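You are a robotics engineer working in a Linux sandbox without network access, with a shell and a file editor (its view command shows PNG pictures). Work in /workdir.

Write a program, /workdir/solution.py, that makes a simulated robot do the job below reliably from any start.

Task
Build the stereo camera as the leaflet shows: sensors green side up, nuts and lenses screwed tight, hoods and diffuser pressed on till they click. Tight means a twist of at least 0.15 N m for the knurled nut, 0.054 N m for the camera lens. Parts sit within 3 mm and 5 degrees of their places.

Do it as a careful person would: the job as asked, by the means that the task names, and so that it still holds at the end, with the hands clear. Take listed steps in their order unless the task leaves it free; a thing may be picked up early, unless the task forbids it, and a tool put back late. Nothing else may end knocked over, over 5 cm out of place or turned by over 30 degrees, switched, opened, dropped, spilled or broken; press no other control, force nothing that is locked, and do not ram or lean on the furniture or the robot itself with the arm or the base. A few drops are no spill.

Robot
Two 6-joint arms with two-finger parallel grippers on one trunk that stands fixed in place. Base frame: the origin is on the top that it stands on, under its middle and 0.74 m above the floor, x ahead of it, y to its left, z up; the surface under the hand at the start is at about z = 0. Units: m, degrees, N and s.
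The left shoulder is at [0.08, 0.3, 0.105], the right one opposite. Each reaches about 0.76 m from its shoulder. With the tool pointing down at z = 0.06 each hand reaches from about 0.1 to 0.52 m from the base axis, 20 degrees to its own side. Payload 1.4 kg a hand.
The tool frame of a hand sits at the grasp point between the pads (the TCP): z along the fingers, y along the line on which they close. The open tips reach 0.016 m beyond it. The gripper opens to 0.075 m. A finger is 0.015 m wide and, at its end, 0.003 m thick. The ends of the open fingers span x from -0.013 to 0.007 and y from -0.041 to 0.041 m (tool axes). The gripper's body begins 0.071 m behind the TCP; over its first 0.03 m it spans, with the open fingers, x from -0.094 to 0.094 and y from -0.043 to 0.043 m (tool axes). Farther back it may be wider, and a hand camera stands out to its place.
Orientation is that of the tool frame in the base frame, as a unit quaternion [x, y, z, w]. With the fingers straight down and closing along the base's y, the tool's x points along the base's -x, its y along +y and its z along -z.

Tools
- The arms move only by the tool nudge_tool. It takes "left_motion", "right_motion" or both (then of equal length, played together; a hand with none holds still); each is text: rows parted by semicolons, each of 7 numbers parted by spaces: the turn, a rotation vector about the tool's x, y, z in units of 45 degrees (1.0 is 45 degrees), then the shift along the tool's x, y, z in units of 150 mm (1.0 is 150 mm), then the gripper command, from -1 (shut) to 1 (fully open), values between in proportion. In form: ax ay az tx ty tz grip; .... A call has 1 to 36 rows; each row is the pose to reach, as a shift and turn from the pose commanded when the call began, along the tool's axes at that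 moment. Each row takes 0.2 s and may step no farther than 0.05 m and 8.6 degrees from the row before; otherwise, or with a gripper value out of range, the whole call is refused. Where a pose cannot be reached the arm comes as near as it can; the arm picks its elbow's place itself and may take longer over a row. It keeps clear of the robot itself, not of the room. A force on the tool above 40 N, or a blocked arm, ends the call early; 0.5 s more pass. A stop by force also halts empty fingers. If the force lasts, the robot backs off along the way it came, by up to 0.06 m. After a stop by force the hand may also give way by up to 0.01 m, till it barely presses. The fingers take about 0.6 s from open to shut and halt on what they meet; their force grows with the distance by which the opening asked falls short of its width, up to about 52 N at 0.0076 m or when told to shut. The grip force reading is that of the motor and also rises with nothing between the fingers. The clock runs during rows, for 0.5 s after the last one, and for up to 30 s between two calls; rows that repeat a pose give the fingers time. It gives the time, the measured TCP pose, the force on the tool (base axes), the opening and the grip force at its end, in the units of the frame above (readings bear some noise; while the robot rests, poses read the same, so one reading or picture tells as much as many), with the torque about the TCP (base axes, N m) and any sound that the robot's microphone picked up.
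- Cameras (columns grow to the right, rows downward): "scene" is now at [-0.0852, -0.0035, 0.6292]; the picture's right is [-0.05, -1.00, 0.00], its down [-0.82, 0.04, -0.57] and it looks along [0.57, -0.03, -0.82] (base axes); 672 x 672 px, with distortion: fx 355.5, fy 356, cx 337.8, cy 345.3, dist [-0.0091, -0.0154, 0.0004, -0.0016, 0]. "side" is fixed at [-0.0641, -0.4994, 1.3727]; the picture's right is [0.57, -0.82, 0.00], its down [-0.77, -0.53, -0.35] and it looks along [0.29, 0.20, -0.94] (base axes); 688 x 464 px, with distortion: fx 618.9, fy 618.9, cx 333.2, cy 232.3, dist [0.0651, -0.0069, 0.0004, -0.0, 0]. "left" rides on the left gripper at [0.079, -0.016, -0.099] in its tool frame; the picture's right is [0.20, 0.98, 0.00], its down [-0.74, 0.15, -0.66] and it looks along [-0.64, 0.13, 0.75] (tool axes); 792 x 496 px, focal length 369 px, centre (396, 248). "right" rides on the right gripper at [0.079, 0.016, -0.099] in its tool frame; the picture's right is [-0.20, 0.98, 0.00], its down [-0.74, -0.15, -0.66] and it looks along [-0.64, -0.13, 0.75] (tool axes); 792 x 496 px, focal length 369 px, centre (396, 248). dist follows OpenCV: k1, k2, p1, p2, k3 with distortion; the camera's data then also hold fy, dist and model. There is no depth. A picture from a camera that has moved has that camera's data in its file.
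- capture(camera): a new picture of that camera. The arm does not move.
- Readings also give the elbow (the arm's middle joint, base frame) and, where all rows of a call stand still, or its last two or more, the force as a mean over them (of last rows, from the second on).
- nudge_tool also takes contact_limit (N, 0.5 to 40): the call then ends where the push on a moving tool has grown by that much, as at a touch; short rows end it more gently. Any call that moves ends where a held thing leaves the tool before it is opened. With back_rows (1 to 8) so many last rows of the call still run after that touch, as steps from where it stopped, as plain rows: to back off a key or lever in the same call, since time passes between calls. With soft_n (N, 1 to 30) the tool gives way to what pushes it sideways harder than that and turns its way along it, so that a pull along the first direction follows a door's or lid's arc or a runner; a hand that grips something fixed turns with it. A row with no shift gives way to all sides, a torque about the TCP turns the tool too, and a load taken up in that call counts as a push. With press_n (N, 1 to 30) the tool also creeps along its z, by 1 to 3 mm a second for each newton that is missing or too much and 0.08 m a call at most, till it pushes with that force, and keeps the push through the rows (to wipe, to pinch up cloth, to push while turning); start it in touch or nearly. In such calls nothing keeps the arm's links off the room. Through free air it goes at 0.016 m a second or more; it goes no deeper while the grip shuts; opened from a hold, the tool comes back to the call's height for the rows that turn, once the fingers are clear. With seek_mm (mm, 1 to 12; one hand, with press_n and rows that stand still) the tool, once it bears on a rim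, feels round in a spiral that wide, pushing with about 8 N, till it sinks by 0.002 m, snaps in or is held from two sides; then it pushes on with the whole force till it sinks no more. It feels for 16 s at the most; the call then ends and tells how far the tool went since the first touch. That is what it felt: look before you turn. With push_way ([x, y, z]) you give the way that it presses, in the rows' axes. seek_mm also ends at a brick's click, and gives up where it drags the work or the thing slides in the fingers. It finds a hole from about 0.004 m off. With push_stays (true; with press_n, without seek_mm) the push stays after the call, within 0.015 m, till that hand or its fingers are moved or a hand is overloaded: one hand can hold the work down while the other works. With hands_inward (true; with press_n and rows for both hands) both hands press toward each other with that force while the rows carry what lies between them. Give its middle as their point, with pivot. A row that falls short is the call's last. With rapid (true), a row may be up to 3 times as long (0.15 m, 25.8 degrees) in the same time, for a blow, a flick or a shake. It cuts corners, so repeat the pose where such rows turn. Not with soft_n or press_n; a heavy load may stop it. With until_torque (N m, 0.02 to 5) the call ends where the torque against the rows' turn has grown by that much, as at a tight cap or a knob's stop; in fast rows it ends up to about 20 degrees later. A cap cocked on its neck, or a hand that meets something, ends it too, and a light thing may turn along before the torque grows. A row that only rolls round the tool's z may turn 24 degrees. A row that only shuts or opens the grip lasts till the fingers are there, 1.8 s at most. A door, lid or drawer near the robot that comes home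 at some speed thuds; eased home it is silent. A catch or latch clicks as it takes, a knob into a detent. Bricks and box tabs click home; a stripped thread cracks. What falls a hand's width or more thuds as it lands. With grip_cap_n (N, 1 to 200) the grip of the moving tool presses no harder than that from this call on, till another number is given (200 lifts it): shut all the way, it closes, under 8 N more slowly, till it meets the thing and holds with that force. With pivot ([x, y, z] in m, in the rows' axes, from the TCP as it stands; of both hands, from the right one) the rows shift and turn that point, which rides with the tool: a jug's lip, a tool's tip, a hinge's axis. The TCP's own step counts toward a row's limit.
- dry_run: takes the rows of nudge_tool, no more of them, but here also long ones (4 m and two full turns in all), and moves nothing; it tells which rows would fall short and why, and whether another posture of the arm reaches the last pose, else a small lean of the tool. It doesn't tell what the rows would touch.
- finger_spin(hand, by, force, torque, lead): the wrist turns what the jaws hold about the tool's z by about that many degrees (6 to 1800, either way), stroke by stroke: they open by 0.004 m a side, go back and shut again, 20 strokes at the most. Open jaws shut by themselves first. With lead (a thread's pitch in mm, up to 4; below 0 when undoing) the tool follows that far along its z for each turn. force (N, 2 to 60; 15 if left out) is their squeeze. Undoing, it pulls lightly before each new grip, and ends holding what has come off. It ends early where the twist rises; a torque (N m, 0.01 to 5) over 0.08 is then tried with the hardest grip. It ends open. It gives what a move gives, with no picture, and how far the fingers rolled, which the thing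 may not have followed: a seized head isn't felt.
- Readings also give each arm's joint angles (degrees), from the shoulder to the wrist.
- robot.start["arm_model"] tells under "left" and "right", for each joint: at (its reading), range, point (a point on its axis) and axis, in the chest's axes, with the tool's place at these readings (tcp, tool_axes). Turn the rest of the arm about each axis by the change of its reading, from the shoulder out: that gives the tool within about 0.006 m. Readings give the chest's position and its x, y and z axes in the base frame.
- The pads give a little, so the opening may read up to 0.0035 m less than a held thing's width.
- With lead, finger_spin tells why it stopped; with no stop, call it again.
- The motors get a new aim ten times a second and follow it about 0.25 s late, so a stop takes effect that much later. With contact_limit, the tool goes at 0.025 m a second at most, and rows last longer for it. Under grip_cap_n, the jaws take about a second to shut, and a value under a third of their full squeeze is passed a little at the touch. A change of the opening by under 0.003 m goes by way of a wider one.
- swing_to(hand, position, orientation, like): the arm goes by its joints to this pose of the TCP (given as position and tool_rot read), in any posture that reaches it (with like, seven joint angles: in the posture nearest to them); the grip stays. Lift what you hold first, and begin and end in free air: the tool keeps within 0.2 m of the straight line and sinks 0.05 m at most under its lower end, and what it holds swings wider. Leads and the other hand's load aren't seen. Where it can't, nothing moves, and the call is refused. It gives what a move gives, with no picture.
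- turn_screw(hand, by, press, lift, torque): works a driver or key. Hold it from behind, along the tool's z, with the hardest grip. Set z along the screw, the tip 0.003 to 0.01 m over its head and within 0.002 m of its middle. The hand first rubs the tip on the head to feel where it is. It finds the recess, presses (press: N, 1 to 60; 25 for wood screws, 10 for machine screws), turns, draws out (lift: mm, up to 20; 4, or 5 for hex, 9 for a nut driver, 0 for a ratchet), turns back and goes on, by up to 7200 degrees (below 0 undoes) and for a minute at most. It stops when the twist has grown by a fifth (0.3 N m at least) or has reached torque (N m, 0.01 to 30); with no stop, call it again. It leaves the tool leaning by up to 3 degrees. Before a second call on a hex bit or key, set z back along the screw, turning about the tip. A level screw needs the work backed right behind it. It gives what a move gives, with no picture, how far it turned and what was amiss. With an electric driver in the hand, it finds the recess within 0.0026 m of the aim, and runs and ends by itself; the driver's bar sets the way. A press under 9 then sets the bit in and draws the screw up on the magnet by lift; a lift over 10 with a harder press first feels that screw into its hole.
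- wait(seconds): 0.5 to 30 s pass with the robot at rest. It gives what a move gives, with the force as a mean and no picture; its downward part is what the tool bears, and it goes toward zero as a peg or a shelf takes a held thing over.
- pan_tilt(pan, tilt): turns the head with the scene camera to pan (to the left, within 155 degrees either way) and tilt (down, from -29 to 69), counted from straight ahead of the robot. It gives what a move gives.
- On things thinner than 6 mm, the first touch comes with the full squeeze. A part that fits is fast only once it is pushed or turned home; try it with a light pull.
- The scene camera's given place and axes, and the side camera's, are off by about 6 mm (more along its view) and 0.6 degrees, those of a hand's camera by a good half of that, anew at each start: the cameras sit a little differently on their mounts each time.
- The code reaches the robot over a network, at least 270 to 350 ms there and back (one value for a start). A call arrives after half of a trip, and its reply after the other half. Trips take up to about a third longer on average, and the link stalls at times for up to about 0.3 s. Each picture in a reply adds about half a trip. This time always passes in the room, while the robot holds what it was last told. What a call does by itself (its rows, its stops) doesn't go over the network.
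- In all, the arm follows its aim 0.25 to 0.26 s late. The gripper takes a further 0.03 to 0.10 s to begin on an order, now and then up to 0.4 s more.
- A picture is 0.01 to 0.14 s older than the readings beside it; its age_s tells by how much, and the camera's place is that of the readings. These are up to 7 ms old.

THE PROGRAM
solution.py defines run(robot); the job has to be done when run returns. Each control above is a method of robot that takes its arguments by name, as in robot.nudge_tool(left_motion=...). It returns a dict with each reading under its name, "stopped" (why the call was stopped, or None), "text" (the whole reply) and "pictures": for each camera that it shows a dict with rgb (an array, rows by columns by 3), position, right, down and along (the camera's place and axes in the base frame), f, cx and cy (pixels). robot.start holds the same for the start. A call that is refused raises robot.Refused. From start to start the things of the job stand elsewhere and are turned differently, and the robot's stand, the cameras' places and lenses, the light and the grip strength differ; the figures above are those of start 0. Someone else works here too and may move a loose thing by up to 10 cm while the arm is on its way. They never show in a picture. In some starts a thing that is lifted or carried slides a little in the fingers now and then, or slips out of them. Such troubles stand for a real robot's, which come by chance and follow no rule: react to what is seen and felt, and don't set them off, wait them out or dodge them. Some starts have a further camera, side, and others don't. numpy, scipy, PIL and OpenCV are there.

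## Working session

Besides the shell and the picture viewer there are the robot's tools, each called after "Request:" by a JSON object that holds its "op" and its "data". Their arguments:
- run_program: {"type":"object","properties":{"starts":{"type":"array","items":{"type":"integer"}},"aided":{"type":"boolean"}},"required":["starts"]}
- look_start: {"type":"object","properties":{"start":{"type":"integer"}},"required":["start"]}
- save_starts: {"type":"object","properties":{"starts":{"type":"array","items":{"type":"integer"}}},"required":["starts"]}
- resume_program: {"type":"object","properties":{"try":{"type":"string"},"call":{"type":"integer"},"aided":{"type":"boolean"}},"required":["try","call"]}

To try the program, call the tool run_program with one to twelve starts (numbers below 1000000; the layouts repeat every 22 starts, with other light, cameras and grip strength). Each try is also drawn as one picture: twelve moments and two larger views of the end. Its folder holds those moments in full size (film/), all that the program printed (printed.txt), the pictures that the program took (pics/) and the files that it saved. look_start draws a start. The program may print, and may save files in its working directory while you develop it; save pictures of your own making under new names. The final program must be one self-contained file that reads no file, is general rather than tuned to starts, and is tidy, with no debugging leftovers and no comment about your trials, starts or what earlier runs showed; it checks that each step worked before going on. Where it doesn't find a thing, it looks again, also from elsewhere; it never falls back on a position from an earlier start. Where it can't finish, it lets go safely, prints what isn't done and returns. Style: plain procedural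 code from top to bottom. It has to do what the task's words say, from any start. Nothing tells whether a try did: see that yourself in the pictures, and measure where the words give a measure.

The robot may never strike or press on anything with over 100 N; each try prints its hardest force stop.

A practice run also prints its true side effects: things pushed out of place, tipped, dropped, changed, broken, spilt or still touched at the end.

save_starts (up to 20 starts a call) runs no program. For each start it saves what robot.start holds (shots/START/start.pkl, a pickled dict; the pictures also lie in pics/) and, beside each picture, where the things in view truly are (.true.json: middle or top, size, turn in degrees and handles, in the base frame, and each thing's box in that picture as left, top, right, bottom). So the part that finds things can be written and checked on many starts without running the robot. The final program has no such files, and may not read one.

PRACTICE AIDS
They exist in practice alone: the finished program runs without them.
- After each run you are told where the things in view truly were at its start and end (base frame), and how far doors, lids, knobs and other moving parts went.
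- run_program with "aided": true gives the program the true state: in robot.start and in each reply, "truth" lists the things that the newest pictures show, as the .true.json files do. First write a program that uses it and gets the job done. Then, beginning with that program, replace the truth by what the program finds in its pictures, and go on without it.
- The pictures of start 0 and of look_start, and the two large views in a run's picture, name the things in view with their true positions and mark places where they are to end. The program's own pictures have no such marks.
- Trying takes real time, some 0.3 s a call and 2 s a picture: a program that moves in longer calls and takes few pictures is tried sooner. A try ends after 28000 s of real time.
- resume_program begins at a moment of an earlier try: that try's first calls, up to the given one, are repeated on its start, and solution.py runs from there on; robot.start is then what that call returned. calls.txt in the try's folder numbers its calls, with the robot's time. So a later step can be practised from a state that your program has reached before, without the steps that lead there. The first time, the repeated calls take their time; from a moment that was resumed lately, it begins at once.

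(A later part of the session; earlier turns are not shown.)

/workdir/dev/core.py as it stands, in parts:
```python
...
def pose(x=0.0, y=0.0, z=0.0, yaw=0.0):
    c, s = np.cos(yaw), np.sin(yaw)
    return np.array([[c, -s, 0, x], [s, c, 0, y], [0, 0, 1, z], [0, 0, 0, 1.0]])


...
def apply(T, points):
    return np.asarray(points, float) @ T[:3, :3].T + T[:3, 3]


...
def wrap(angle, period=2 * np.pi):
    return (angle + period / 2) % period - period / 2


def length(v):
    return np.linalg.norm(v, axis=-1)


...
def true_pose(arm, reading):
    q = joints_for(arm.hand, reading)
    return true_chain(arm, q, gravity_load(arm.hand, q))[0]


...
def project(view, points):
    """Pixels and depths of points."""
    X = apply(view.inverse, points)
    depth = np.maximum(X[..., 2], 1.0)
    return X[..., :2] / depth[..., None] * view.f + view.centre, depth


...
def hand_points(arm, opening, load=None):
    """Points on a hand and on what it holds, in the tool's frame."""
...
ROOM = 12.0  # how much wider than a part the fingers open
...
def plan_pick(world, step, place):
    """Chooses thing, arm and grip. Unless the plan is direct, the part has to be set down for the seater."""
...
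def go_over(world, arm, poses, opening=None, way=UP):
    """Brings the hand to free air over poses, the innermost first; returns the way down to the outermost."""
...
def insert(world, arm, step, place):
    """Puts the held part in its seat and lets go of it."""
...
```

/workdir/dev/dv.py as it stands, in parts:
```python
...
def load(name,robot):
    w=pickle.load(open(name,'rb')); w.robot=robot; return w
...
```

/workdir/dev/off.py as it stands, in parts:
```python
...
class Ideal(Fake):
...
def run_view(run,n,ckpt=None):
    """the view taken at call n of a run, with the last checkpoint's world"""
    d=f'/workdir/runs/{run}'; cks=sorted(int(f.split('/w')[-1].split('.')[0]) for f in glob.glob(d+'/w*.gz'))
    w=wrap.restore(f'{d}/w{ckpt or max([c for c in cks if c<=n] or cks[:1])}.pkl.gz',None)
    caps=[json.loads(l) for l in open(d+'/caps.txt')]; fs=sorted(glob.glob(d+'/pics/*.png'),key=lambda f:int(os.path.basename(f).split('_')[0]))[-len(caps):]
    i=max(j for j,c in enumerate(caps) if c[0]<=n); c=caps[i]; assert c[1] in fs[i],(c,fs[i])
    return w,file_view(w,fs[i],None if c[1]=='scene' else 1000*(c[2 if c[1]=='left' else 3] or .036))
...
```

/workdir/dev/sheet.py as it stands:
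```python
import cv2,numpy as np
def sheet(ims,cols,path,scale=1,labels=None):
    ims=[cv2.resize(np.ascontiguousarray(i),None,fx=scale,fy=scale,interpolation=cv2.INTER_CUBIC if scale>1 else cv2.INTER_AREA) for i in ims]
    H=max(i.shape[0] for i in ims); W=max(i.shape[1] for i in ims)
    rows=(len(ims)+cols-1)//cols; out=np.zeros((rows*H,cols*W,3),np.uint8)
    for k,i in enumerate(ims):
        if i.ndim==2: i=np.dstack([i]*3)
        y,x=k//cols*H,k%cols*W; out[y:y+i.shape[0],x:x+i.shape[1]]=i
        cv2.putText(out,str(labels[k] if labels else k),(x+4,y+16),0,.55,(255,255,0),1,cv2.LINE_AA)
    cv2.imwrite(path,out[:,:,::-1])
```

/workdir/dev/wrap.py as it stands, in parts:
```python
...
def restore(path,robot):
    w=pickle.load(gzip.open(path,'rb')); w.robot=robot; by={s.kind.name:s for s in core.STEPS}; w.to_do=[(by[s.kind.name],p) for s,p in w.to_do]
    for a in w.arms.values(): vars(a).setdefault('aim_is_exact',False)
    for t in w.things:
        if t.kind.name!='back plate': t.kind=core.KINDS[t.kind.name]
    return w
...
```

```bash
cd /workdir; cat > dev/sm.sh <<'EOF'
#!/bin/bash
# summary of runs: setbacks and ends
for d in /workdir/runs/$1_start*; do echo "== $(basename $d) parts $(grep ===== $d/out.txt | awk '{print $4,$5,$6}' | sed 's/cpu.*//' | uniq | wc -l) pecks $(grep -c 'lower [0-9-]*\.[0-9]* ' $d/out.txt) $(tail -2 $d/out.txt | tr '\n' ' ' | cut -c1-110)"; awk '/=====/{s=$4" "$5} /SETBACK|Error/{print "   ",s,substr($0,1,'${2:-150}')}' $d/out.txt | head -${3:-9}; done
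EOF
chmod +x dev/sm.sh; dev/sm.sh 032
```

```text
== 032_start22 parts 17 pecks 67 The camera is built. [1154 2065s] end cpu114 
    sensor board [126 242s] SETBACK the part left the fingers ['insert', 'line_up', 'go_over', 'travel', 'play']
    spacer -108 [460 787s] SETBACK the spacer found no way in ['main', 'run', 'build_in', 'insert', 'find_way_in']
    front plate [554 984s] SETBACK the front plate stuck on its way in ['main', 'run', 'build_in', 'insert', 'slide_home']
    nut 108 [717 1290s] SETBACK the part left the fingers ['insert', 'line_up', 'go_over', 'travel', 'play']
== 032_start23 parts 14 pecks 38 [1114 2004s] too many setbacks [1114 2004s] end cpu181 
    light filter [156 282s] SETBACK the part left the fingers ['insert', 'line_up', 'go_over', 'travel', 'play']
    light filter [234 418s] SETBACK the fingers did not shut on the light filter as they should ['main', 'run', 'build_in', 'pick', 'take_up']
    light filter [253 448s] SETBACK the light filter is not clear from close by ['run', 'main', 'run', 'build_in', 'pick']
    light filter [278 491s] SETBACK the fingers did not shut on the light filter as they should ['main', 'run', 'build_in', 'pick', 'take_up']
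    light filter [303 532s] SETBACK the fingers did not shut on the light filter as they should ['main', 'run', 'build_in', 'pick', 'take_up']
    light filter [358 633s] SETBACK the fingers did not shut on the light filter as they should ['main', 'run', 'build_in', 'pick', 'take_up']
    front plate [608 1045s] SETBACK the front plate stuck on its way in ['main', 'run', 'build_in', 'insert', 'slide_home']
    lens 60 [1043 1873s] SETBACK no lens was where it seemed to be ['main', 'run', 'build_in', 'pick', 'approach']
== 032_start27 parts 16 pecks 69 [1510 2722s] too many setbacks [1510 2722s] end cpu165 
    light filter [236 442s] SETBACK no light filter was where it seemed to be ['main', 'run', 'build_in', 'pick', 'approach']
    light filter [259 492s] SETBACK no light filter was where it seemed to be ['main', 'run', 'build_in', 'pick', 'approach']
    lens -60 [923 1622s] SETBACK the lens found no way in ['main', 'run', 'build_in', 'insert', 'find_way_in']
    lens 60 [1047 1847s] SETBACK no lens was where it seemed to be ['main', 'run', 'build_in', 'pick', 'approach']
    lens 60 [1118 1982s] SETBACK no lens was where it seemed to be ['main', 'run', 'build_in', 'pick', 'approach']
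    lens 60 [1165 2067s] SETBACK no lens was where it seemed to be ['main', 'run', 'build_in', 'pick', 'approach']
    lens 60 [1224 2176s] SETBACK no lens was where it seemed to be ['main', 'run', 'build_in', 'pick', 'approach']
    lens 60 [1283 2286s] SETBACK no lens was where it seemed to be ['main', 'run', 'build_in', 'pick', 'approach']
== 032_start34 parts 6 pecks 30 [590 1036s] too many setbacks [590 1036s] end cpu126 
    sensor board [112 209s] SETBACK no free way was found ['build_in', 'pick', 'approach', 'go_over', 'travel']
    light filter [247 430s] SETBACK the fingers did not shut on the light filter as they should ['main', 'run', 'build_in', 'pick', 'take_up']
    lens holder [359 617s] SETBACK the part left the fingers ['insert', 'line_up', 'go_over', 'travel', 'play']
    lens holder [423 723s] SETBACK the lens holder is not clear from close by ['run', 'main', 'run', 'build_in', 'pick']
    lens holder [459 792s] SETBACK the lens holder is not clear from close by ['run', 'main', 'run', 'build_in', 'pick']
    lens holder [475 822s] SETBACK the lens holder is not clear from close by ['run', 'main', 'run', 'build_in', 'pick']
    lens holder [494 853s] SETBACK the lens holder is not clear from close by ['run', 'main', 'run', 'build_in', 'pick']
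    lens holder [556 972s] SETBACK the lens holder is not clear from close by ['run', 'main', 'run', 'build_in', 'pick']
```

```bash
cd /workdir; for d in runs/032_*; do grep ===== $d/out.txt | awk '{printf "%s%s %s | ", $1,$2,$NF}' | cut -c1-600; echo; awk '{print $4}' $d/calls.txt | sort | uniq -c | tr '\n' ' '; echo; done; ls -la --time-style=full-iso runs/032_*/out.txt runs/032_*/film.png | awk '{print $7,$9}'; nproc; ps aux --sort=-%cpu | head -4 | cut -c1-150
```

```text
[76158s] 01:03 | [107209s] 01:04 | [136257s] 01:05 | [169311s] 01:06 | [202360s] 01:07 | [249438s] 01:09 | [282483s] 01:10 | [329562s] 01:11 | [361608s] 01:12 | [460787s] 01:16 | [485830s] 01:17 | [515879s] 01:18 | [554984s] 01:21 | [5931074s] 01:25 | [6961261s] 01:30 | [7271306s] 01:31 | [8481524s] 01:38 | [9341694s] 01:42 | [10371888s] 01:47 | [10701938s] 01:48 | [11222016s] 01:50 | 

    213 capture      99 dry_run     799 nudge_tool      28 pan_tilt      15 swing_to 
[76160s] 01:03 | [106208s] 01:04 | [139256s] 01:05 | [165295s] 01:06 | [195343s] 01:07 | [243431s] 01:09 | [262462s] 01:09 | [287506s] 01:10 | [312545s] 01:11 | [367646s] 01:12 | [411719s] 01:13 | [443762s] 01:14 | [475804s] 01:15 | [506846s] 01:15 | [538893s] 01:16 | [574949s] 01:17 | [6081045s] 01:21 | [6401103s] 01:23 | [7621334s] 01:30 | [8811566s] 01:38 | [9661737s] 01:43 | [10511887s] 01:45 | 

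    257 capture     117 dry_run     641 nudge_tool      91 pan_tilt       8 swing_to 
[88188s] 01:03 | [146283s] 01:05 | [207385s] 01:08 | [244456s] 01:09 | [267505s] 01:10 | [303566s] 01:11 | [334617s] 01:11 | [362654s] 01:12 | [392695s] 01:13 | [426748s] 01:13 | [494863s] 01:16 | [528922s] 01:17 | [557963s] 01:18 | [6791190s] 01:26 | [8111430s] 01:33 | [9231622s] 01:40 | [10061776s] 01:45 | [10551861s] 01:47 | [11261996s] 01:49 | [11732081s] 01:50 | [12322191s] 01:52 | [12912300s] 01:54 | [14432576s] 02:01 | [14732619s] 02:02 | 

    334 capture     151 dry_run     898 nudge_tool     117 pan_tilt      10 swing_to 
[76145s] 01:03 | [106194s] 01:04 | [112209s] 01:04 | [199356s] 01:07 | [233405s] 01:08 | [256446s] 01:09 | [341592s] 01:11 | [368631s] 01:12 | [399678s] 01:13 | [432737s] 01:14 | [468808s] 01:15 | [484837s] 01:15 | [503867s] 01:16 | [565987s] 01:18 | 

    137 capture      79 dry_run     308 nudge_tool      62 pan_tilt       4 swing_to 
00:00:00.000000000 runs/032_start22/film.png
01:51:11.638870119 runs/032_start22/out.txt
00:00:00.000000000 runs/032_start23/film.png
01:47:23.374860491 runs/032_start23/out.txt
00:00:00.000000000 runs/032_start27/film.png
02:06:28.183174900 runs/032_start27/out.txt
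00:00:00.000000000 runs/032_start34/film.png
01:19:12.070789155 runs/032_start34/out.txt
2
USER       PID %CPU %MEM    VSZ   RSS TTY      STAT START   TIME COMMAND
agent     7996  9.0  0.0   5756  2868 ?        S    02:09   0:00 bash /dev/fd/3
root         1  0.3  0.3  66248 13924 ?        S<Ll Dec23   2:09 /process_api --firecracker-init --addr 0.0.0.0:2024 --max-ws-buffer-size 32768 --bloc
```

```bash
cd /workdir; grep -v "observe\|  work\|stroke\|twist\|seen z\|round" runs/032_start22/out.txt | sed -n 8,400p | cut -c1-150 | awk '/=====/{n=0} {n++; if (n<26) print}' | head -190
```

```text
[76 158s]  plan left pitch 0 q6 -9 w36 cost 0.8 True (331.2 177.2 17.0) trust 0.68
[79 171s]  plan left pitch 0 q6 -10 w36 cost 0.1 True (330.9 177.1 17.0) trust 0.79
[91 186s]  picked open 35.3 su 1.00 (-0.0 -0.0 -0.9 0.2 -0.4 -0.0)
[97 194s]   lined (1.1 0.5 25.2 -0.0 -0.5 0.1) F(-0.1 0.7 -0.7) sag 0.0
[102 203s]   lower 12.0 (0.4 0.5 11.4 0.0 -0.1 -0.1) F(-1.0 0.7 -0.9) aim (0.0 0.0)
[103 205s]   lower -6.0 (0.8 1.2 -2.6 0.1 -0.2 0.1) F(0.2 0.3 2.2) aim (0.5 0.6)
[104 205s]   held True (0.4 -0.4 -2.3) along 2.0 across 1.2
[107 209s] ===== sensor board 60 cpu39 01:04
[107 209s]  plan right pitch 0 q6 48 w36 cost 1.2 True (194.9 -146.1 17.0) trust 0.76
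[112 222s]  plan right pitch 0 q6 49 w36 cost 0.3 True (194.8 -146.1 17.0) trust 0.81
[123 236s]  picked open 35.3 su 0.96 (-0.6 0.0 -1.9 0.2 -0.3 -0.1)
[125 241s]    !! nudge_tool stopped in row 15 (right hand): the held thing left the tool; the commanded pose is now the measured one {}
[126 242s] SETBACK the part left the fingers ['insert', 'line_up', 'go_over', 'travel', 'play']
Setback: the part left the fingers
[136 257s] ===== sensor board 60 cpu47 01:05
[136 257s]  plan right pitch 0 q6 24 w36 cost 1.0 True (245.4 -203.7 17.0) trust 0.68
[139 269s]  plan right pitch 0 q6 24 w36 cost 0.3 True (245.5 -203.2 17.0) trust 0.81
[153 287s]  picked open 35.7 su 0.98 (1.7 0.1 1.3 -0.0 -0.1 0.0)
[159 296s]   lined (0.6 -0.9 24.1 -0.1 0.2 -0.1) F(0.5 -0.1 -1.3) sag 0.0
[164 305s]   lower 12.0 (0.5 0.3 13.2 0.1 -0.1 -0.1) F(-0.1 0.3 -1.4) aim (0.0 0.0)
[165 307s]   lower -6.0 (0.7 0.4 0.3 0.0 -0.1 -0.1) F(0.1 -0.9 4.7) aim (0.5 0.4)
[166 307s]   held True (-0.0 -0.1 0.2) along -0.1 across 0.1
[169 311s] ===== light filter -60 cpu49 01:06
[169 311s]  plan left pitch 0 q6 17 w24 cost 1.0 True (184.5 189.3 30.3) trust 0.70
[175 323s]  plan left pitch 0 q6 17 w24 cost 0.4 True (184.3 189.2 30.3) trust 0.72
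[187 338s]  picked open 22.9 su 1.00 (-0.6 -0.1 -0.3 0.4 0.1 0.3)
[193 347s]   lined (-0.6 0.5 13.5 0.1 -0.3 0.1) F(0.2 -1.5 -0.2) sag 0.0
[197 355s]   lower 4.0 (0.0 0.3 7.6 -0.0 -0.3 0.0) F(0.1 -0.1 0.0) aim (0.0 0.0)
[198 356s]   lower -6.0 (-0.1 1.3 -0.0 -0.0 -0.3 0.0) F(1.9 -0.8 4.5) aim (-0.1 0.3)
[199 356s]   held True (-0.2 0.1 -0.6) along 0.4 across 0.5
[202 360s] ===== light filter 60 cpu51 01:07
[202 360s]  plan left pitch 18 q6 15 w24 cost 2.3 True (248.7 158.9 31.1) trust 0.66
[205 364s]  search light filter
[217 383s]  plan left pitch 18 q6 15 w24 cost 2.5 True (248.4 159.0 31.1) trust 0.54
[220 396s]  plan left pitch 18 q6 15 w24 cost 1.9 True (248.5 158.7 31.1) trust 0.57
[233 413s]  picked open 22.6 su 0.98 (0.5 -0.2 0.8 0.1 -0.5 0.1)
[239 422s]   lined (1.1 0.9 17.9 0.0 -0.5 0.5) F(-0.1 2.6 -1.4) sag 0.0
[244 432s]   lower 4.0 (-0.4 -0.2 4.3 0.1 0.5 0.0) F(3.2 -3.0 0.5) aim (0.0 0.0)
[245 433s]   lower -6.0 (-0.3 0.4 0.1 0.2 0.2 -0.0) F(1.2 -0.4 4.3) aim (-0.4 -0.1)
[246 433s]   held True (-0.2 -0.4 -0.3) along -0.1 across 0.5
[249 438s] ===== lens holder -60 cpu61 01:09
[249 438s]  plan left pitch 0 q6 2 w21 cost 0.5 True (201.9 -29.2 25.5) trust 0.88
[252 441s]  plan left pitch 0 q6 30 w21 cost 0.6 True (66.1 143.7 25.5) trust 0.84
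[255 445s]  plan left pitch 0 q6 31 w21 cost 0.3 True (65.9 143.7 25.5) trust 0.91
[266 459s]  picked open 19.8 su 0.94 (-0.2 -1.0 -0.2 0.3 0.8 -0.7)
[272 468s]   lined (-0.5 1.3 14.3 -0.5 0.1 0.2) F(-0.7 -0.1 0.0) sag 0.0
[277 478s]   lower 0.0 (-0.7 1.5 3.1 0.3 0.3 -0.1) F(1.1 -1.7 1.2) aim (0.0 0.0)
[278 479s]   lower -6.0 (-0.9 1.5 -1.0 0.3 0.3 -0.0) F(-0.1 0.1 1.4) aim (-0.7 1.5)
[279 479s]   load (0.5 -0.2 0.3 0.4 -1.1 -0.5) su 0.93
[279 479s]   held True (-0.0 -0.1 -1.0) along 0.9 across 0.4
[282 483s] ===== lens holder 60 cpu64 01:10
[282 483s]  plan right pitch 0 q6 17 w21 cost 0.7 True (313.2 -519.6 25.5) trust 0.31
[287 494s]  search lens holder
[299 513s]  plan right pitch 0 q6 -32 w21 cost 0.8 True (202.0 -29.1 25.5) trust 0.63
[302 525s]  plan right pitch 0 q6 -32 w21 cost 0.2 True (202.1 -29.0 25.5) trust 0.90
[313 539s]  picked open 19.8 su 0.99 (-0.1 -0.3 -1.3 -0.0 0.2 -0.1)
[319 547s]   lined (-0.4 0.3 15.2 0.1 -0.3 -0.2) F(-0.2 0.1 0.5) sag 0.0
[324 556s]   lower 0.0 (-0.3 0.3 3.5 0.1 -0.0 0.1) F(0.1 -0.3 1.0) aim (0.0 0.0)
[325 558s]   lower -6.0 (-0.6 0.4 0.3 0.1 -0.0 0.1) F(-0.4 -0.4 3.7) aim (-0.3 0.3)
[326 558s]   held True (-0.5 0.1 0.7) along -0.5 across 0.6
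[329 562s] ===== projector 0 cpu72 01:11
[329 562s]  plan left pitch 0 q6 97 w34 cost 1.2 True (418.0 74.1 27.5) trust 0.77
[334 573s]  plan left pitch 0 q6 97 w34 cost 0.7 True (418.2 74.0 27.5) trust 0.87
[345 587s]  picked open 33.2 su 0.92 (0.3 0.3 -3.1 0.3 -0.9 -0.1)
[351 594s]   lined (0.7 1.1 8.5 0.3 -0.3 -0.0) F(-1.1 0.8 -0.7) sag 0.0
[356 603s]   lower -4.0 (0.3 -0.1 0.1 -0.0 -0.3 -0.0) F(0.7 -1.4 2.7) aim (0.0 0.0)
[357 604s]   lower -6.0 (0.3 -0.3 -0.1 0.0 -0.2 0.0) F(0.8 -0.6 5.3) aim (0.3 -0.1)
[358 604s]   load (0.9 0.1 0.2 0.1 -1.6 0.3) su 0.81
[358 604s]   held True (0.1 1.3 0.4) along 0.3 across 1.3
[361 608s] ===== spacer -108 cpu73 01:12
[361 608s]  plan left pitch 0 q6 93 w16 cost 1.6 True (140.3 -165.0 27.5) trust 0.86
[365 614s]  plan left pitch 0 q6 93 w16 cost 1.3 True (140.7 -165.1 27.5) trust 0.86
[376 628s]  picked open 13.9 su 0.98 (-1.0 0.0 -0.1 -0.4 0.8 -0.1)
[380 633s]   load (-0.6 -0.3 0.6 -0.0 0.4 0.0) su 0.48
[382 636s]   load (-4.6 -0.4 3.8 0.3 2.8 0.0) su 0.44
[382 636s]   lined (-4.1 -1.1 53.8 0.1 3.3 -0.1) F(0.5 -0.2 0.0) sag 1.9
[387 646s]   lower 38.0 (0.5 -0.1 48.9 0.0 -0.4 0.1) F(1.2 -1.0 8.3) aim (0.0 0.0)
[390 652s]   lower 38.0 (-0.5 -0.2 48.8 0.0 -0.4 -0.0) F(1.2 -0.4 5.9) aim (-1.2 -0.1)
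[395 662s]   lower 38.0 (-1.5 -0.2 49.0 -0.0 -0.3 -0.0) F(0.8 -1.9 7.6) aim (-1.9 0.4)
[398 668s]   lower 38.0 (-0.6 0.6 48.8 0.0 -0.4 0.1) F(0.6 -1.3 7.2) aim (-1.1 1.1)
[401 675s]   lower 38.0 (-1.7 0.6 48.9 0.0 -0.4 0.1) F(0.1 -2.1 6.5) aim (-2.1 1.3)
[407 686s]   lower 38.0 (-0.3 -0.2 48.7 -0.1 -0.6 -0.0) F(-0.2 -0.6 8.6) aim (-1.3 -0.6)
[411 694s]   lower 38.0 (-1.3 -0.8 49.0 0.0 -0.1 -0.0) F(1.1 -1.7 7.0) aim (-1.9 -1.1)
[415 702s]   lower 38.0 (0.1 0.6 49.0 -0.0 -0.3 -0.0) F(0.3 -1.4 7.4) aim (-0.5 1.0)
[421 713s]   lower 38.0 (0.4 -1.8 48.6 -0.1 -0.8 0.1) F(-1.0 0.6 4.6) aim (-0.9 -1.3)
[427 724s]   lower 38.0 (-1.0 0.9 48.7 -0.1 -0.7 0.1) F(-0.2 -0.2 6.5) aim (-2.1 1.9)
[433 736s]   lower 38.0 (-2.7 0.5 48.8 -0.1 -0.7 0.1) F(2.1 -2.1 5.8) aim (-3.6 0.3)
[439 746s]   lower 38.0 (-1.0 -1.2 48.9 -0.1 -0.2 -0.0) F(-0.2 -1.5 6.7) aim (-1.5 -1.2)
[443 755s]   lower 38.0 (-2.6 -0.7 48.6 -0.2 -0.2 0.1) F(0.4 -1.0 6.8) aim (-3.2 -0.7)
[448 764s]   lower 38.0 (0.3 1.0 49.1 -0.1 -0.3 0.1) F(0.3 -1.4 6.5) aim (-0.8 1.7)
[453 774s]   lower 38.0 (-0.5 1.6 48.7 -0.1 -0.3 0.1) F(0.5 -1.9 8.7) aim (-1.7 2.2)
[459 785s]   lower 38.0 (1.5 0.7 49.0 -0.1 -0.4 0.1) F(-0.7 -0.4 6.0) aim (0.3 0.8)
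[460 787s] SETBACK the spacer found no way in ['main', 'run', 'build_in', 'insert', 'find_way_in']
Setback: the spacer found no way in
[460 787s] ===== spacer -108 cpu75 01:16
[465 793s]   load (4.3 0.6 -2.8 0.1 -3.2 -0.0) su 0.98
[472 801s]   lined (1.7 -0.6 49.7 0.1 -0.2 0.2) F(-0.5 -0.4 0.1) sag 0.0
[477 811s]   lower 38.0 (0.4 -0.6 40.1 -0.1 -0.2 -0.0) F(-0.4 -0.2 0.1) aim (0.0 0.0)
[478 815s]   lower -6.0 (-0.4 -1.4 25.7 -1.7 -0.1 -0.1) F(-0.2 1.3 16.3) aim (0.5 -0.3)
[480 825s]   felt (0.7 -0.4 -0.6 -2.9 0.4 0.1) F(0.2 0.0 0.2)
[481 826s]   lower -6.0 (-0.2 -0.4 -1.2 -0.8 0.3 -0.1) F(-0.2 1.0 1.8) aim (0.7 -0.4)
[482 826s]   load (0.2 0.2 -0.3 0.6 0.1 0.0) su 0.42
[482 826s]   held True (0.3 0.5 -1.0) along 1.1 across 0.2
[485 830s] ===== spacer 108 cpu77 01:17
[485 830s]  plan right pitch 0 q6 -102 w16 cost 2.2 True (434.7 -26.5 27.5) trust 0.81
[491 845s]  plan right pitch 0 q6 -102 w16 cost 1.7 True (434.5 -26.4 27.5) trust 0.81
[502 859s]  picked open 14.6 su 1.00 (-0.3 -0.1 -2.7 -0.3 -0.3 0.0)
[508 865s]   lined (0.8 -0.8 52.9 0.4 0.0 0.1) F(-1.2 -0.2 -0.5) sag 2.1
[510 870s]   lower 38.0 (0.1 0.0 39.8 0.2 0.1 0.2) F(-0.1 -0.4 0.4) aim (0.0 0.0)
[511 874s]   lower -6.0 (-0.9 0.9 0.5 0.1 0.3 0.1) F(1.0 -0.2 3.8) aim (-0.3 0.5)
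[512 874s]   held True (-0.7 0.1 0.5) along -0.7 across 0.4
[515 879s] ===== front plate 0 cpu80 01:18
[515 879s]  plan right pitch 0 q6 -67 w55.6 cost 0.6 True (318.3 -152.3 26.5) trust 0.89
[518 882s]  plan right pitch 0 q6 -67 w55.6 cost 0.4 True (318.4 -152.3 26.5) trust 0.89
[529 896s]  picked open 55.5 su 0.87 (-0.3 -0.2 -1.5 -0.6 -0.4 0.2)
[534 902s]   lined (3.1 -2.6 26.9 -0.7 -0.4 0.2) F(-2.1 -1.5 -2.0) sag 4.3
[539 912s]   lower 9.0 (0.8 -1.9 16.3 -0.3 -0.2 -0.0) F(-0.7 -0.3 4.1) aim (0.0 0.0)
[545 924s]   lower 9.0 (0.6 0.2 8.7 0.0 -0.3 -0.0) F(0.2 0.1 -1.3) aim (-0.1 0.9)
[546 926s]   lower -6.0 (1.3 1.7 3.2 0.5 -0.3 0.2) F(1.0 -0.5 7.3) aim (0.2 1.1)
[548 944s]   felt (1.4 1.0 3.9 0.2 1.3 0.1) F(-0.1 -0.1 -0.6)
[549 946s]   lower -6.0 (0.7 1.4 3.3 0.6 1.1 0.2) F(1.6 -0.2 4.8) aim (1.4 1.0)
[551 964s]   felt (0.3 1.2 3.7 -0.3 0.9 0.2) F(1.4 -0.5 1.3)
[552 966s]   lower -6.0 (0.3 1.8 3.1 0.6 0.5 0.2) F(0.3 -0.7 4.3) aim (0.3 1.2)
[554 984s]   felt (0.1 1.1 3.7 -0.4 0.2 0.1) F(0.6 -0.6 0.3)
[554 984s] SETBACK the front plate stuck on its way in ['main', 'run', 'build_in', 'insert', 'slide_home']
Setback: the front plate stuck on its way in
[554 984s] ===== front plate 0 cpu81 01:21
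[559 993s]   load (-0.1 0.0 0.1 0.3 -2.8 -0.1) su 0.86
[560 996s]   lined (1.9 1.7 27.5 0.6 -1.0 0.0) F(-1.2 -1.2 -1.7) sag 5.9
[565 1007s]   lower 9.0 (0.4 1.3 16.8 0.2 -0.3 -0.2) F(-0.7 0.8 5.7) aim (0.0 0.0)
[570 1018s]   lower 9.0 (0.0 0.7 16.4 0.2 -0.3 -0.1) F(-0.6 -0.4 5.5) aim (-0.1 -0.7)
[576 1030s]   lower 9.0 (0.8 -0.6 16.6 0.1 -0.3 0.0) F(1.2 0.9 5.1) aim (0.0 -1.4)
[579 1037s]   lower 9.0 (-0.1 -0.2 16.4 -0.2 -0.2 -0.1) F(-0.9 -0.9 4.2) aim (-0.8 -1.3)
[585 1049s]   lower 9.0 (-0.9 0.3 7.1 0.4 -0.2 0.0) F(0.9 -0.3 -1.2) aim (-1.7 -0.7)
[586 1051s]   lower -6.0 (-1.1 -0.2 4.1 -0.1 -0.2 -0.1) F(-0.4 0.9 6.5) aim (-1.5 -0.7)
[588 1069s]   felt (-3.3 -1.0 0.2 0.8 1.0 -0.1) F(0.4 -0.4 -0.5)
[589 1070s]   lower -6.0 (-3.2 -1.5 -0.6 0.1 0.8 -0.1) F(-1.0 2.6 4.0) aim (-3.3 -1.0)
[590 1070s]   load (0.0 0.0 -0.1 0.1 -1.2 -0.0) su 0.87
[590 1070s]   held True (0.5 0.7 -0.2) along 0.0 across 0.9
[593 1074s] ===== nut -108 cpu81 01:25
[593 1074s]  plan right pitch 0 q6 76 w24 cost 1.0 True (385.1 -323.8 21.5) trust 0.85
[596 1079s]  plan right pitch 0 q6 76 w24 cost 0.5 True (384.9 -323.6 21.5) trust 0.92
[607 1092s]  picked open 22.6 su 0.91 (-0.5 0.1 -1.0 0.1 -0.4 -0.0)
[611 1100s]   load (-0.3 -0.1 0.2 -0.7 1.1 0.0) su 0.98
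[613 1102s]   lined (0.5 0.3 17.6 -0.5 0.0 -0.1) F(0.5 0.8 0.6) sag 0.2
[618 1111s]   lower 4.0 (-0.4 0.2 4.5 -0.1 0.1 -0.1) F(-0.3 -1.2 0.7) aim (0.0 0.0)
[619 1112s]   lower -0.4 (-0.5 -0.0 4.3 -0.2 0.1 -0.1) F(-0.5 1.0 3.6) aim (-0.4 0.2)
[620 1112s]   held True (-0.5 -0.8 -0.9) along 1.0 across 0.9
[686 1248s]    !! nudge_tool stopped in row 12 (right hand): the torque grew by the amount asked; the commanded pose is now the measured on {}
[696 1261s] ===== nut 108 cpu85 01:30
[696 1261s]  plan right pitch 24 q6 24 w24 cost 2.6 True (564.2 -76.6 22.4) trust 0.86
[701 1269s]  plan right pitch 24 q6 24 w24 cost 2.2 True (564.4 -76.6 22.4) trust 0.91
[714 1285s]  picked open 22.6 su 0.96 (-0.4 -0.0 1.5 -0.6 0.3 0.1)
[716 1289s]    !! nudge_tool stopped in row 11 (right hand): the held thing left the tool; the commanded pose is now the measured one {}
[717 1290s] SETBACK the part left the fingers ['insert', 'line_up', 'go_over', 'travel', 'play']
Setback: the part left the fingers
[727 1306s] ===== nut 108 cpu89 01:31
[727 1306s]  plan right pitch 12 q6 -19 w24 cost 1.7 True (519.9 -99.0 22.2) trust 0.63
[730 1315s]  plan right pitch 12 q6 -19 w24 cost 1.2 True (520.6 -99.0 22.2) trust 0.90
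[742 1330s]  picked open 22.6 su 0.98 (-0.8 0.1 -0.4 0.2 0.5 -0.1)
[748 1336s]   lined (-1.3 -0.5 16.9 0.0 0.6 -0.2) F(-1.7 -1.3 -1.0) sag 2.8
[753 1347s]   lower 4.0 (-0.1 -0.0 12.3 -0.1 -0.3 -0.0) F(0.2 -0.2 5.3) aim (0.0 0.0)
[756 1354s]   lower 4.0 (-1.9 0.2 5.1 -0.0 0.2 0.1) F(0.6 0.9 0.9) aim (-1.1 0.3)
[757 1355s]   lower -0.4 (-1.5 0.2 4.9 -0.1 -0.1 -0.0) F(1.1 -0.6 4.8) aim (-1.9 0.3)
[758 1355s]   held True (-1.1 -1.2 -0.7) along -0.5 across 1.7
[830 1499s]    !! nudge_tool stopped in row 24 (right hand): the torque grew by the amount asked; the commanded pose is now the measured on {}
[841 1516s]    !! nudge_tool stopped in row 2 (right hand): the torque grew by the amount asked; the commanded pose is now the measured one {}
[848 1524s] ===== lens -60 cpu95 01:38
[848 1524s]  plan right pitch 12 q6 1 w28 cost 1.7 True (535.7 -175.9 33.2) trust 0.76
[853 1532s]  plan right pitch 12 q6 1 w28 cost 1.1 True (535.8 -176.0 33.2) trust 0.81
[865 1548s]  picked open 26.0 su 0.93 (0.0 0.2 -2.7 0.3 0.6 -0.2)
[871 1557s]   lined (-1.3 -1.3 11.3 -0.3 0.1 -0.1) F(-0.6 -1.0 -0.9) sag 1.2
[876 1567s]   lower -1.7 (-0.9 -0.2 2.6 -0.1 0.1 0.0) F(0.7 0.2 2.9) aim (0.0 0.0)
[877 1568s]   lower -2.8 (-1.0 -0.3 2.5 -0.1 0.0 0.0) F(0.4 1.5 3.5) aim (-0.9 -0.2)
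[878 1568s]   held True (-0.1 -0.7 -0.1) along -0.4 across 0.6
[926 1683s]    !! nudge_tool stopped in row 10 (right hand): the torque grew by the amount asked; the commanded pose is now the measured on {}
[934 1694s] ===== lens 60 cpu101 01:42
[934 1694s]  plan right pitch 24 q6 6 w28 cost 3.1 True (594.8 -461.9 33.4) trust 0.50
[939 1703s]  plan right pitch 24 q6 6 w28 cost 2.3 True (593.7 -460.7 33.4) trust 0.68
[951 1718s]  picked open 25.7 su 0.79 (-0.8 0.3 1.0 0.5 -0.1 -0.1)
[955 1726s]   load (-0.5 -0.2 -10.1 -0.3 0.8 0.0) su 0.60
[962 1735s]   lined (-1.9 0.6 12.4 0.0 0.4 -0.1) F(-0.5 -0.3 -1.0) sag 0.6
[967 1746s]   lower -1.7 (1.8 -1.2 5.7 -0.4 -0.3 -0.0) F(0.2 1.0 4.2) aim (0.0 0.0)
[973 1757s]   lower -1.7 (-1.3 0.1 2.9 -0.2 0.3 -0.1) F(-1.0 -0.7 5.0) aim (-0.6 0.6)
[974 1758s]   lower -2.8 (-1.6 0.2 2.9 -0.3 -0.1 -0.1) F(-0.9 -0.5 3.0) aim (-2.2 0.7)
[975 1758s]   held True (-0.7 -1.4 0.3) along -1.2 across 1.1
[1029 1877s]    !! nudge_tool stopped in row 4 (right hand): the torque grew by the amount asked; the commanded pose is now the measured one {}
[1037 1888s] ===== hood -60 cpu108 01:47
[1037 1888s]  plan right pitch 0 q6 92 w42.8 cost 1.4 True (493.6 -326.2 29.5) trust 0.83
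[1042 1895s]  plan right pitch 0 q6 92 w42.8 cost 1.1 True (493.4 -326.0 29.5) trust 0.93
```

```bash
cd /workdir; grep -n "round\|surveyed" runs/032_start34/out.txt | sed 's/\[\([0-9]*\) [0-9]*s\]/\1/' | grep -o "^[0-9]*:[0-9]*\| lens[^ ]*" | tr '\n' ' '; echo; grep -n "round\|surveyed" runs/032_start23/out.txt | sed 's/\[\([0-9]*\) [0-9]*s\]/\1/' | grep -o "^[0-9]*:[0-9]*\| lens[^ ]*" | tr '\n' ' '; ls runs/032_start34/pics | head -8; sed -n '/lens -60/,$p' runs/032_start23/out.txt | grep -v "stroke \|twist\|seen z" | cut -c1-170 | head -50
```

```text
16:76  lens66:9  lens60:12 78:256  lens66:9  lens60:12 111:368  lens66:9  lens60:12 128:416  lens67:9 134:432  lens67:9 141:452  lens67:9 147:468  lens67:9 154:484  lens67:9 163:503  lens67:9 168:518  lens67:9 172:533  lens67:9 176:548  lens67:9 182:565  lens67:9 189:583  lens67:9 
16:76  lens77:4  lens67:1 48:165  lens77:4  lens67:1 64:207  lens77:4  lens67:1 70:243  lens77:4  lens67:1 79:262  lens77:4  lens67:1 88:287  lens77:4  lens67:1 97:312  lens77:4  lens67:1 102:327  lens77:4  lens67:1 112:367  lens77:4  lens67:1 365:980  lens36@335,72 369:995  lens37@335,72 373:1010  lens35@335,72 377:1025  lens35@336,72 381:1040  lens36@336,72 386:1051  lens35@335,72 391:1066  lens35@336,72 395:1081  lens37@335,72 399:1096  lens35@335,72 403:1111  lens36@335,72 000_left.json
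000_left.png
000_right.json
000_right.png
000_scene.json
000_scene.png
000_side.json
000_side.png
[881 1566s] ===== lens -60 cpu147 01:38
[881 1566s]  plan left pitch 0 q6 -85 w28 cost 1.1 True (484.7 213.7 32.5) trust 0.67
[886 1574s]  observe left True 2 of 6
[886 1574s]  plan left pitch 0 q6 -86 w28 cost 0.6 True (485.5 214.2 32.5) trust 0.84
[898 1589s]  picked open 25.9 su 0.87 (-1.3 -0.2 -3.6 -0.8 0.6 -0.1)
[902 1595s]   work (0.5 -1.2 0.7 -0.9 -0.2 -0.1) su 0.75
[904 1598s]   work (-0.5 -0.9 0.7 -1.1 -0.3 -0.0) su 0.75
[904 1598s]   lined (-0.8 -0.8 10.4 0.1 0.1 -0.1) F(-2.2 -0.3 -1.1) sag 0.8
[909 1607s]   lower -1.7 (0.5 -0.8 2.4 -0.1 -0.2 -0.0) F(0.6 0.2 3.0) aim (0.0 0.0)
[910 1608s]   lower -2.8 (0.5 -1.3 2.2 -0.1 -0.2 -0.1) F(-0.6 -0.2 2.7) aim (0.5 -0.8)
[911 1608s]   held True (0.1 0.2 -1.1) along 1.0 across 0.5
[913 1615s]  strokes left pitch 0 span 210
[959 1728s]    !! nudge_tool stopped in row 10 (left hand): the torque grew by the amount asked; the commanded pose is now the measured one {}
[966 1737s] ===== lens 60 cpu154 01:43
[966 1737s]  search lens
[980 1757s] round diff87@285,-71 hood71@307,-169 hood86:2 plat94:2 diff42@552,334 lens36@335,72
[980 1757s]  plan left pitch 0 q6 37 w28 cost 0.7 True (335.4 72.1 32.5) trust 0.36
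[983 1765s]  observe left True 0 of 6
[983 1765s]  search lens
[995 1784s] round diff87@285,-71 hood71@307,-169 hood86:2 plat94:2 diff42@552,334 lens37@335,72
[995 1784s]  plan left pitch 0 q6 37 w28 cost 0.7 True (335.4 71.7 32.5) trust 0.37
[998 1791s]  observe left True 0 of 6
[998 1791s]  search lens
[1010 1810s] round diff87@285,-71 hood71@307,-169 hood86:2 plat94:2 diff42@552,334 lens35@335,72
[1010 1810s]  plan left pitch 0 q6 37 w28 cost 0.7 True (335.3 72.2 32.5) trust 0.35
[1013 1818s]  observe left True 0 of 6
[1013 1818s]  search lens
[1025 1838s] round diff87@285,-71 hood71@307,-169 hood86:2 diff42@552,334 lens35@336,72 plat57:1
[1025 1838s]  plan left pitch 0 q6 37 w28 cost 0.7 True (335.6 71.7 32.5) trust 0.35
[1028 1846s]  observe left True 0 of 6
[1028 1846s]  search lens
[1040 1865s] round diff87@285,-71 hood71@307,-169 hood86:2 diff42@552,334 plat57:2 lens36@336,72
[1040 1865s]  plan left pitch 0 q6 37 w28 cost 0.7 True (335.7 71.7 32.5) trust 0.36
[1043 1873s]  observe left True 0 of 6
[1043 1873s] SETBACK no lens was where it seemed to be ['main', 'run', 'build_in', 'pick', 'approach']
Setback: no lens was where it seemed to be
[1051 1887s] round diff87@285,-71 hood71@307,-169 hood86:2 diff42@552,334 plat62:1 lens35@335,72
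[1051 1887s] ===== lens 60 cpu169 01:45
[1051 1887s]  plan left pitch 0 q6 -17 w28 cost 0.8 True (335.2 72.2 32.5) trust 0.35
[1054 1895s]  observe left True 0 of 6
[1054 1895s]  search lens
[1066 1913s] round diff87@285,-71 hood71@307,-169 hood86:2 diff42@552,334 plat62:1 lens35@336,72
[1066 1913s]  plan left pitch 0 q6 -17 w28 cost 0.8 True (335.5 71.7 32.5) trust 0.35
[1069 1921s]  observe left True 0 of 6
[1069 1921s]  search lens
[1081 1940s] round diff87@285,-71 hood71@307,-169 hood86:2 diff42@552,334 lens37@335,72 plat63:3
[1081 1940s]  plan left pitch 0 q6 -17 w28 cost 0.8 True (335.4 71.9 32.5) trust 0.37
[1084 1949s]  observe left True 0 of 6
[1084 1949s]  search lens
[1096 1968s] round diff87@285,-71 hood71@307,-169 hood86:2 diff42@552,334 plat63:2 lens35@335,72
```

```bash
cd /workdir/dev; cat t_p.py; grep scene ../runs/032_start34/caps.txt | awk -F'[][,]' '{printf $2" "}'; echo; sed -n 108,130p ../runs/032_start34/out.txt | cut -c1-140; grep scene ../runs/032_start23/caps.txt | awk -F'[][,]' '{printf $2" "}' | cut -c1-300
```

```text
"""t_p.py RUN n... : sheet of the pictures taken at (or last before) these calls"""
from off import *
ims=[]
for a in sys.argv[1:]:
    if '_' in a: run=a; caps=[json.loads(l)[0] for l in open(f'/workdir/runs/{run}/caps.txt')]; continue
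    n=max(c for c in caps if c<=int(a)); im=cv2.imread(pic_file(run,n))[:,:,::-1].copy()
    im=cv2.resize(im,(int(im.shape[1]*420/im.shape[0]),420)); cv2.putText(im,str(n),(5,20),0,.7,(255,255,0),2); ims.append(im)
rows=[[]]
for im in ims:
    if sum(i.shape[1] for i in rows[-1])+im.shape[1]>1700: rows.append([])
    rows[-1].append(im)
rows=[np.hstack(r) for r in rows]; W=max(r.shape[1] for r in rows)
cv2.imwrite('/workdir/view/c.png',np.vstack([np.pad(r,((0,0),(0,W-r.shape[1]),(0,0))) for r in rows])[:,:,::-1])
2 4 6 16 18 20 24 30 72 74 76 252 254 256 364 366 368 408 410 412 414 416 428 430 432 444 446 448 450 452 464 466 468 480 482 484 499 501 503 510 512 514 516 518 525 527 529 531 533 540 542 544 546 548 561 563 565 575 577 579 581 583 
[358 615s]    !! nudge_tool stopped in row 17 (right hand): the held thing left the tool; the commanded pose is now the measured one {}
[359 617s] SETBACK the part left the fingers ['insert', 'line_up', 'go_over', 'travel', 'play']
Setback: the part left the fingers
[368 631s] round nut86:8 diff84@499,-155 lens66:9 nut76:12 hood78:9 hood85@575,-147 spac89:5 hold91:7 lens60:12 spac65:8 proj84:6 plat87:7 p
[368 631s] ===== lens holder -60 cpu55 01:12
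[368 631s]  plan left pitch 0 q6 22 w21 cost 0.8 True (352.8 106.6 25.5) trust 0.91
[372 642s]  observe left True 2 of 14
[372 642s]  plan left pitch 0 q6 22 w21 cost 0.3 True (352.7 106.3 25.5) trust 0.91
[383 655s]  picked open 19.8 su 0.99 (0.0 -0.6 -1.9 0.3 0.2 -0.4)
[387 662s]   work (-0.2 -1.0 0.7 -0.3 0.1 -0.2) su 0.84
[389 663s]   work (-0.2 0.2 0.7 -0.3 0.1 -0.0) su 0.85
[389 663s]   lined (0.4 -1.0 12.4 -0.1 -0.3 0.6) F(0.9 -0.8 0.6) sag 1.7
[394 672s]   lower 0.0 (0.0 -1.0 0.4 -0.2 0.0 -0.1) F(0.2 -1.2 0.2) aim (0.0 0.0)
[395 674s]   lower -6.0 (-0.1 -1.4 -1.0 0.0 0.2 0.0) F(0.6 -0.5 3.7) aim (0.0 -1.0)
[396 674s]   held True (-0.2 -0.3 -0.1) along 0.2 across 0.3
[399 678s]   seen z -0.05 su 0.96
[399 678s] ===== lens holder 60 cpu56 01:13
[399 678s]  plan right pitch 24 q6 4 w21 cost 2.8 True (565.9 -512.3 26.4) trust 0.39
[404 690s]  observe right True 0 of 11
[404 690s]  search lens holder
[416 708s] round nut86:8 diff84@499,-155 lens67:9 nut76:12 hood78:9 hood85@575,-148 spac89:5 spac65:8 proj84:6 plat87:7 plat85:7 hold38@489,
[416 708s]  plan right pitch 12 q6 -5 w21 cost 1.7 True (487.3 -530.4 26.2) trust 0.38
[419 718s]  observe right True 1 of 12
2 4 6 16 18 20 24 30 72 74 76 161 163 165 199 201 203 205 207 211 217 239 241 243 258 260 262 283 285 287 308 310 312 319 321 323 325 327 331 337 363 365 367 972 974 976 978 980 987 989 991 993 995 1002 1004 1006 1008 1010 1017 1019 1021 1023 1025 1032 1034 1036 1038 1040 1047 1049 1051 1058 1060 10
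```

```bash
cd /workdir/dev; cat > t_z.py <<'EOF'
"""t_z.py RUN x y half n... : crops round a table place in the pictures at these calls"""
from off import *
ims=[]; run=sys.argv[1]; x,y,half=map(float,sys.argv[2:5])
for n in sys.argv[5:]:
    w,v=run_view(run,int(n)); p,d=project(v,np.array([x,y,10.])); r=half*v.f/d; s=170/r
    im=cv2.warpAffine(v.rgb,np.float32([[s,0,170-s*p[0]],[0,s,170-s*p[1]]]),(340,340),flags=cv2.INTER_CUBIC); ims.append(im)
sheet(ims,5,'/workdir/view/c.png',1,sys.argv[5:])
EOF
python t_z.py 032_start34 520 -500 130 76 256 368 404 412; cp ../view/c.png ../view/c1.png; python t_z.py 032_start23 380 100 130 76 367 886 902 972; grep -n "^40[0-4] \|^39[0-9] " ../runs/032_start34/calls.txt | tr '\n' ' '
```

```text
390:390 664.9 s nudge_tool 391:391 666.3 s nudge_tool 392:392 667.8 s nudge_tool 393:393 669.2 s nudge_tool 394:394 672.5 s nudge_tool 395:395 674.0 s nudge_tool 396:396 674.4 s capture 397:397 675.8 s nudge_tool 398:398 677.5 s nudge_tool 399:399 677.8 s capture 400:400 678.6 s dry_run 401:401 685.0 s nudge_tool 402:402 685.4 s dry_run 403:403 690.0 s nudge_tool 404:404 690.4 s capture 
```

View /workdir/view/c1.png

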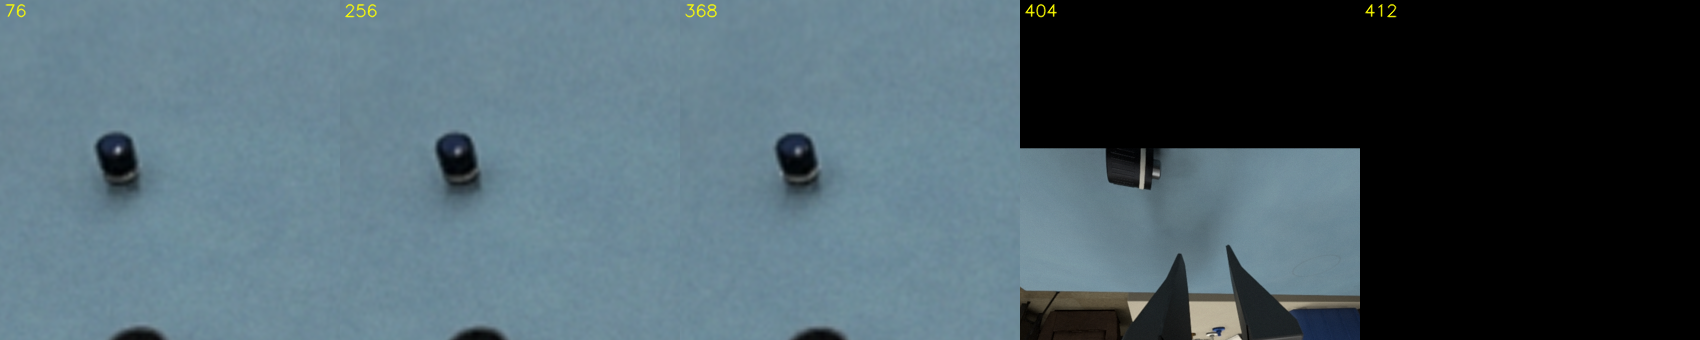

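View /workdir/view/c.png

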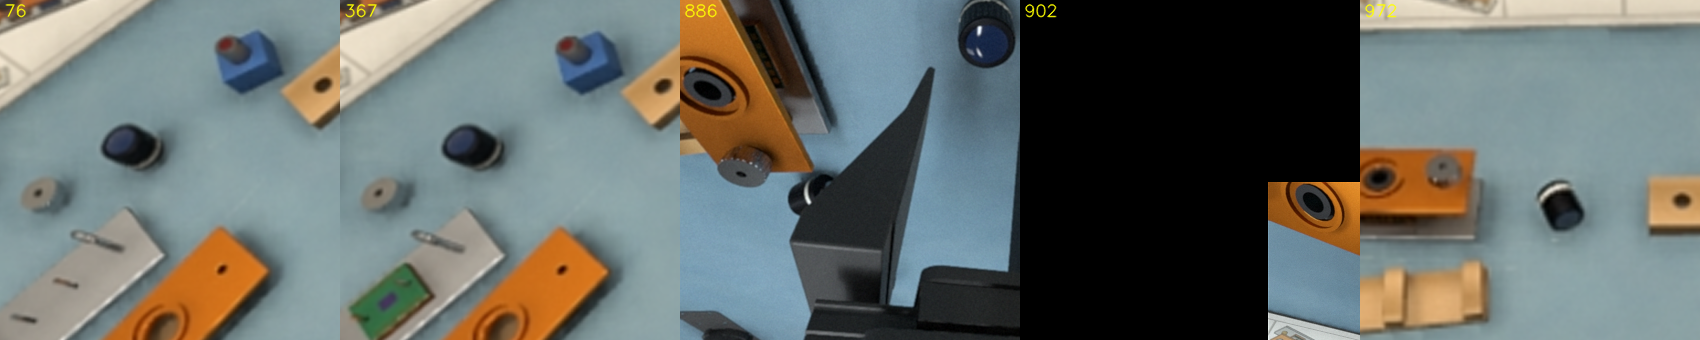

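```bash
cd /workdir/dev; cat > /tmp/cl.py <<'EOF'
import sys; sys.path.insert(0,'/workdir/dev'); sys.argv=sys.argv[:1]
exec(open('/workdir/dev/t_plan.py').read())
import core
w=wrap.restore('/workdir/runs/032_start34/w399.pkl.gz',None); r={}
print([(t.kind.name,t.spot.pose[:2,3].round(),round(t.trust,2)) for t in w.things])
for h,a in w.arms.items():
    r[h+'_tool_rot']=Rotation.from_matrix(a.reading[:3,:3]).as_quat(); r[h+'_position']=a.reading[:3,3]/1000; r[h+'_opening']=a.opening/1000; r[h+'_joint angles']=[0]; r[h+'_ft_force']=r[h+'_wrist_torque']=[0,0,0]
w.robot=Ideal(r)
old=core.play
def pl(w,a,cs,*x,**k):
    if a.hand=='right':
      for c in cs:
        T=true_pose(a,c); P=apply(T,hand_points(a,33)); d=length(P[:,:2]-(551,-479)); near=d<25
        print(T[:3,3].round(),P[near,2].min().round() if near.any() else None)
    return old(w,a,cs,*x,**k)
core.play=pl
step,place=w.to_do[0]; p=plan_pick(w,step,place); go_over(w,p.arm,p.poses,p.load.width+ROOM,-p.poses[0][:3,2])
EOF
python /tmp/cl.py; python t_p.py 032_start34 404 416 032_start23 545 612 645 767 886; ls ../runs/032_start34/film | head -20
```

```text
[('nut', array([430.,  36.]), np.float64(0.86)), ('diffuser', array([ 500., -155.]), np.float64(0.84)), ('lens', array([471., -92.]), np.float64(0.66)), ('nut', array([ 727., -161.]), np.float64(0.76)), ('hood', array([ 381., -346.]), np.float64(0.78)), ('hood', array([ 575., -148.]), np.float64(0.85)), ('spacer', array([157., -55.]), np.float64(0.89)), ('lens', array([ 551., -477.]), np.float64(0.6)), ('spacer', array([410., 150.]), np.float64(0.65)), ('projector', array([ 176., -213.]), np.float64(0.84)), ('back plate', array([340., -83.]), np.float64(0.87)), ('front plate', array([ 294., -172.]), np.float64(0.85)), ('lens holder', array([ 570., -514.]), np.float64(0.39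))]
[ 227. -437.  442.] None
[ 250. -450.  433.] None
[ 272. -462.  423.] None
[ 295. -473.  412.] None
[ 318. -483.  398.] None
[ 341. -492.  383.] None
[ 363. -500.  365.] None
[ 385. -506.  346.] None
[ 406. -512.  326.] None
[ 426. -516.  304.] None
[ 445. -519.  280.] None
[ 464. -520.  255.] None
[ 481. -521.  229.] 317.0
[ 496. -520.  201.] 272.0
[ 511. -518.  172.] 203.0
[ 523. -514.  142.] 129.0
[ 534. -510.  112.] 95.0
[ 543. -504.   80.] 64.0
00_0s.png
01_117s.png
02_446s.png
03_700s.png
04_773s.png
05_834s.png
06_894s.png
07_926s.png
08_952s.png
09_984s.png
10_1014s.png
11_1036s.png
```

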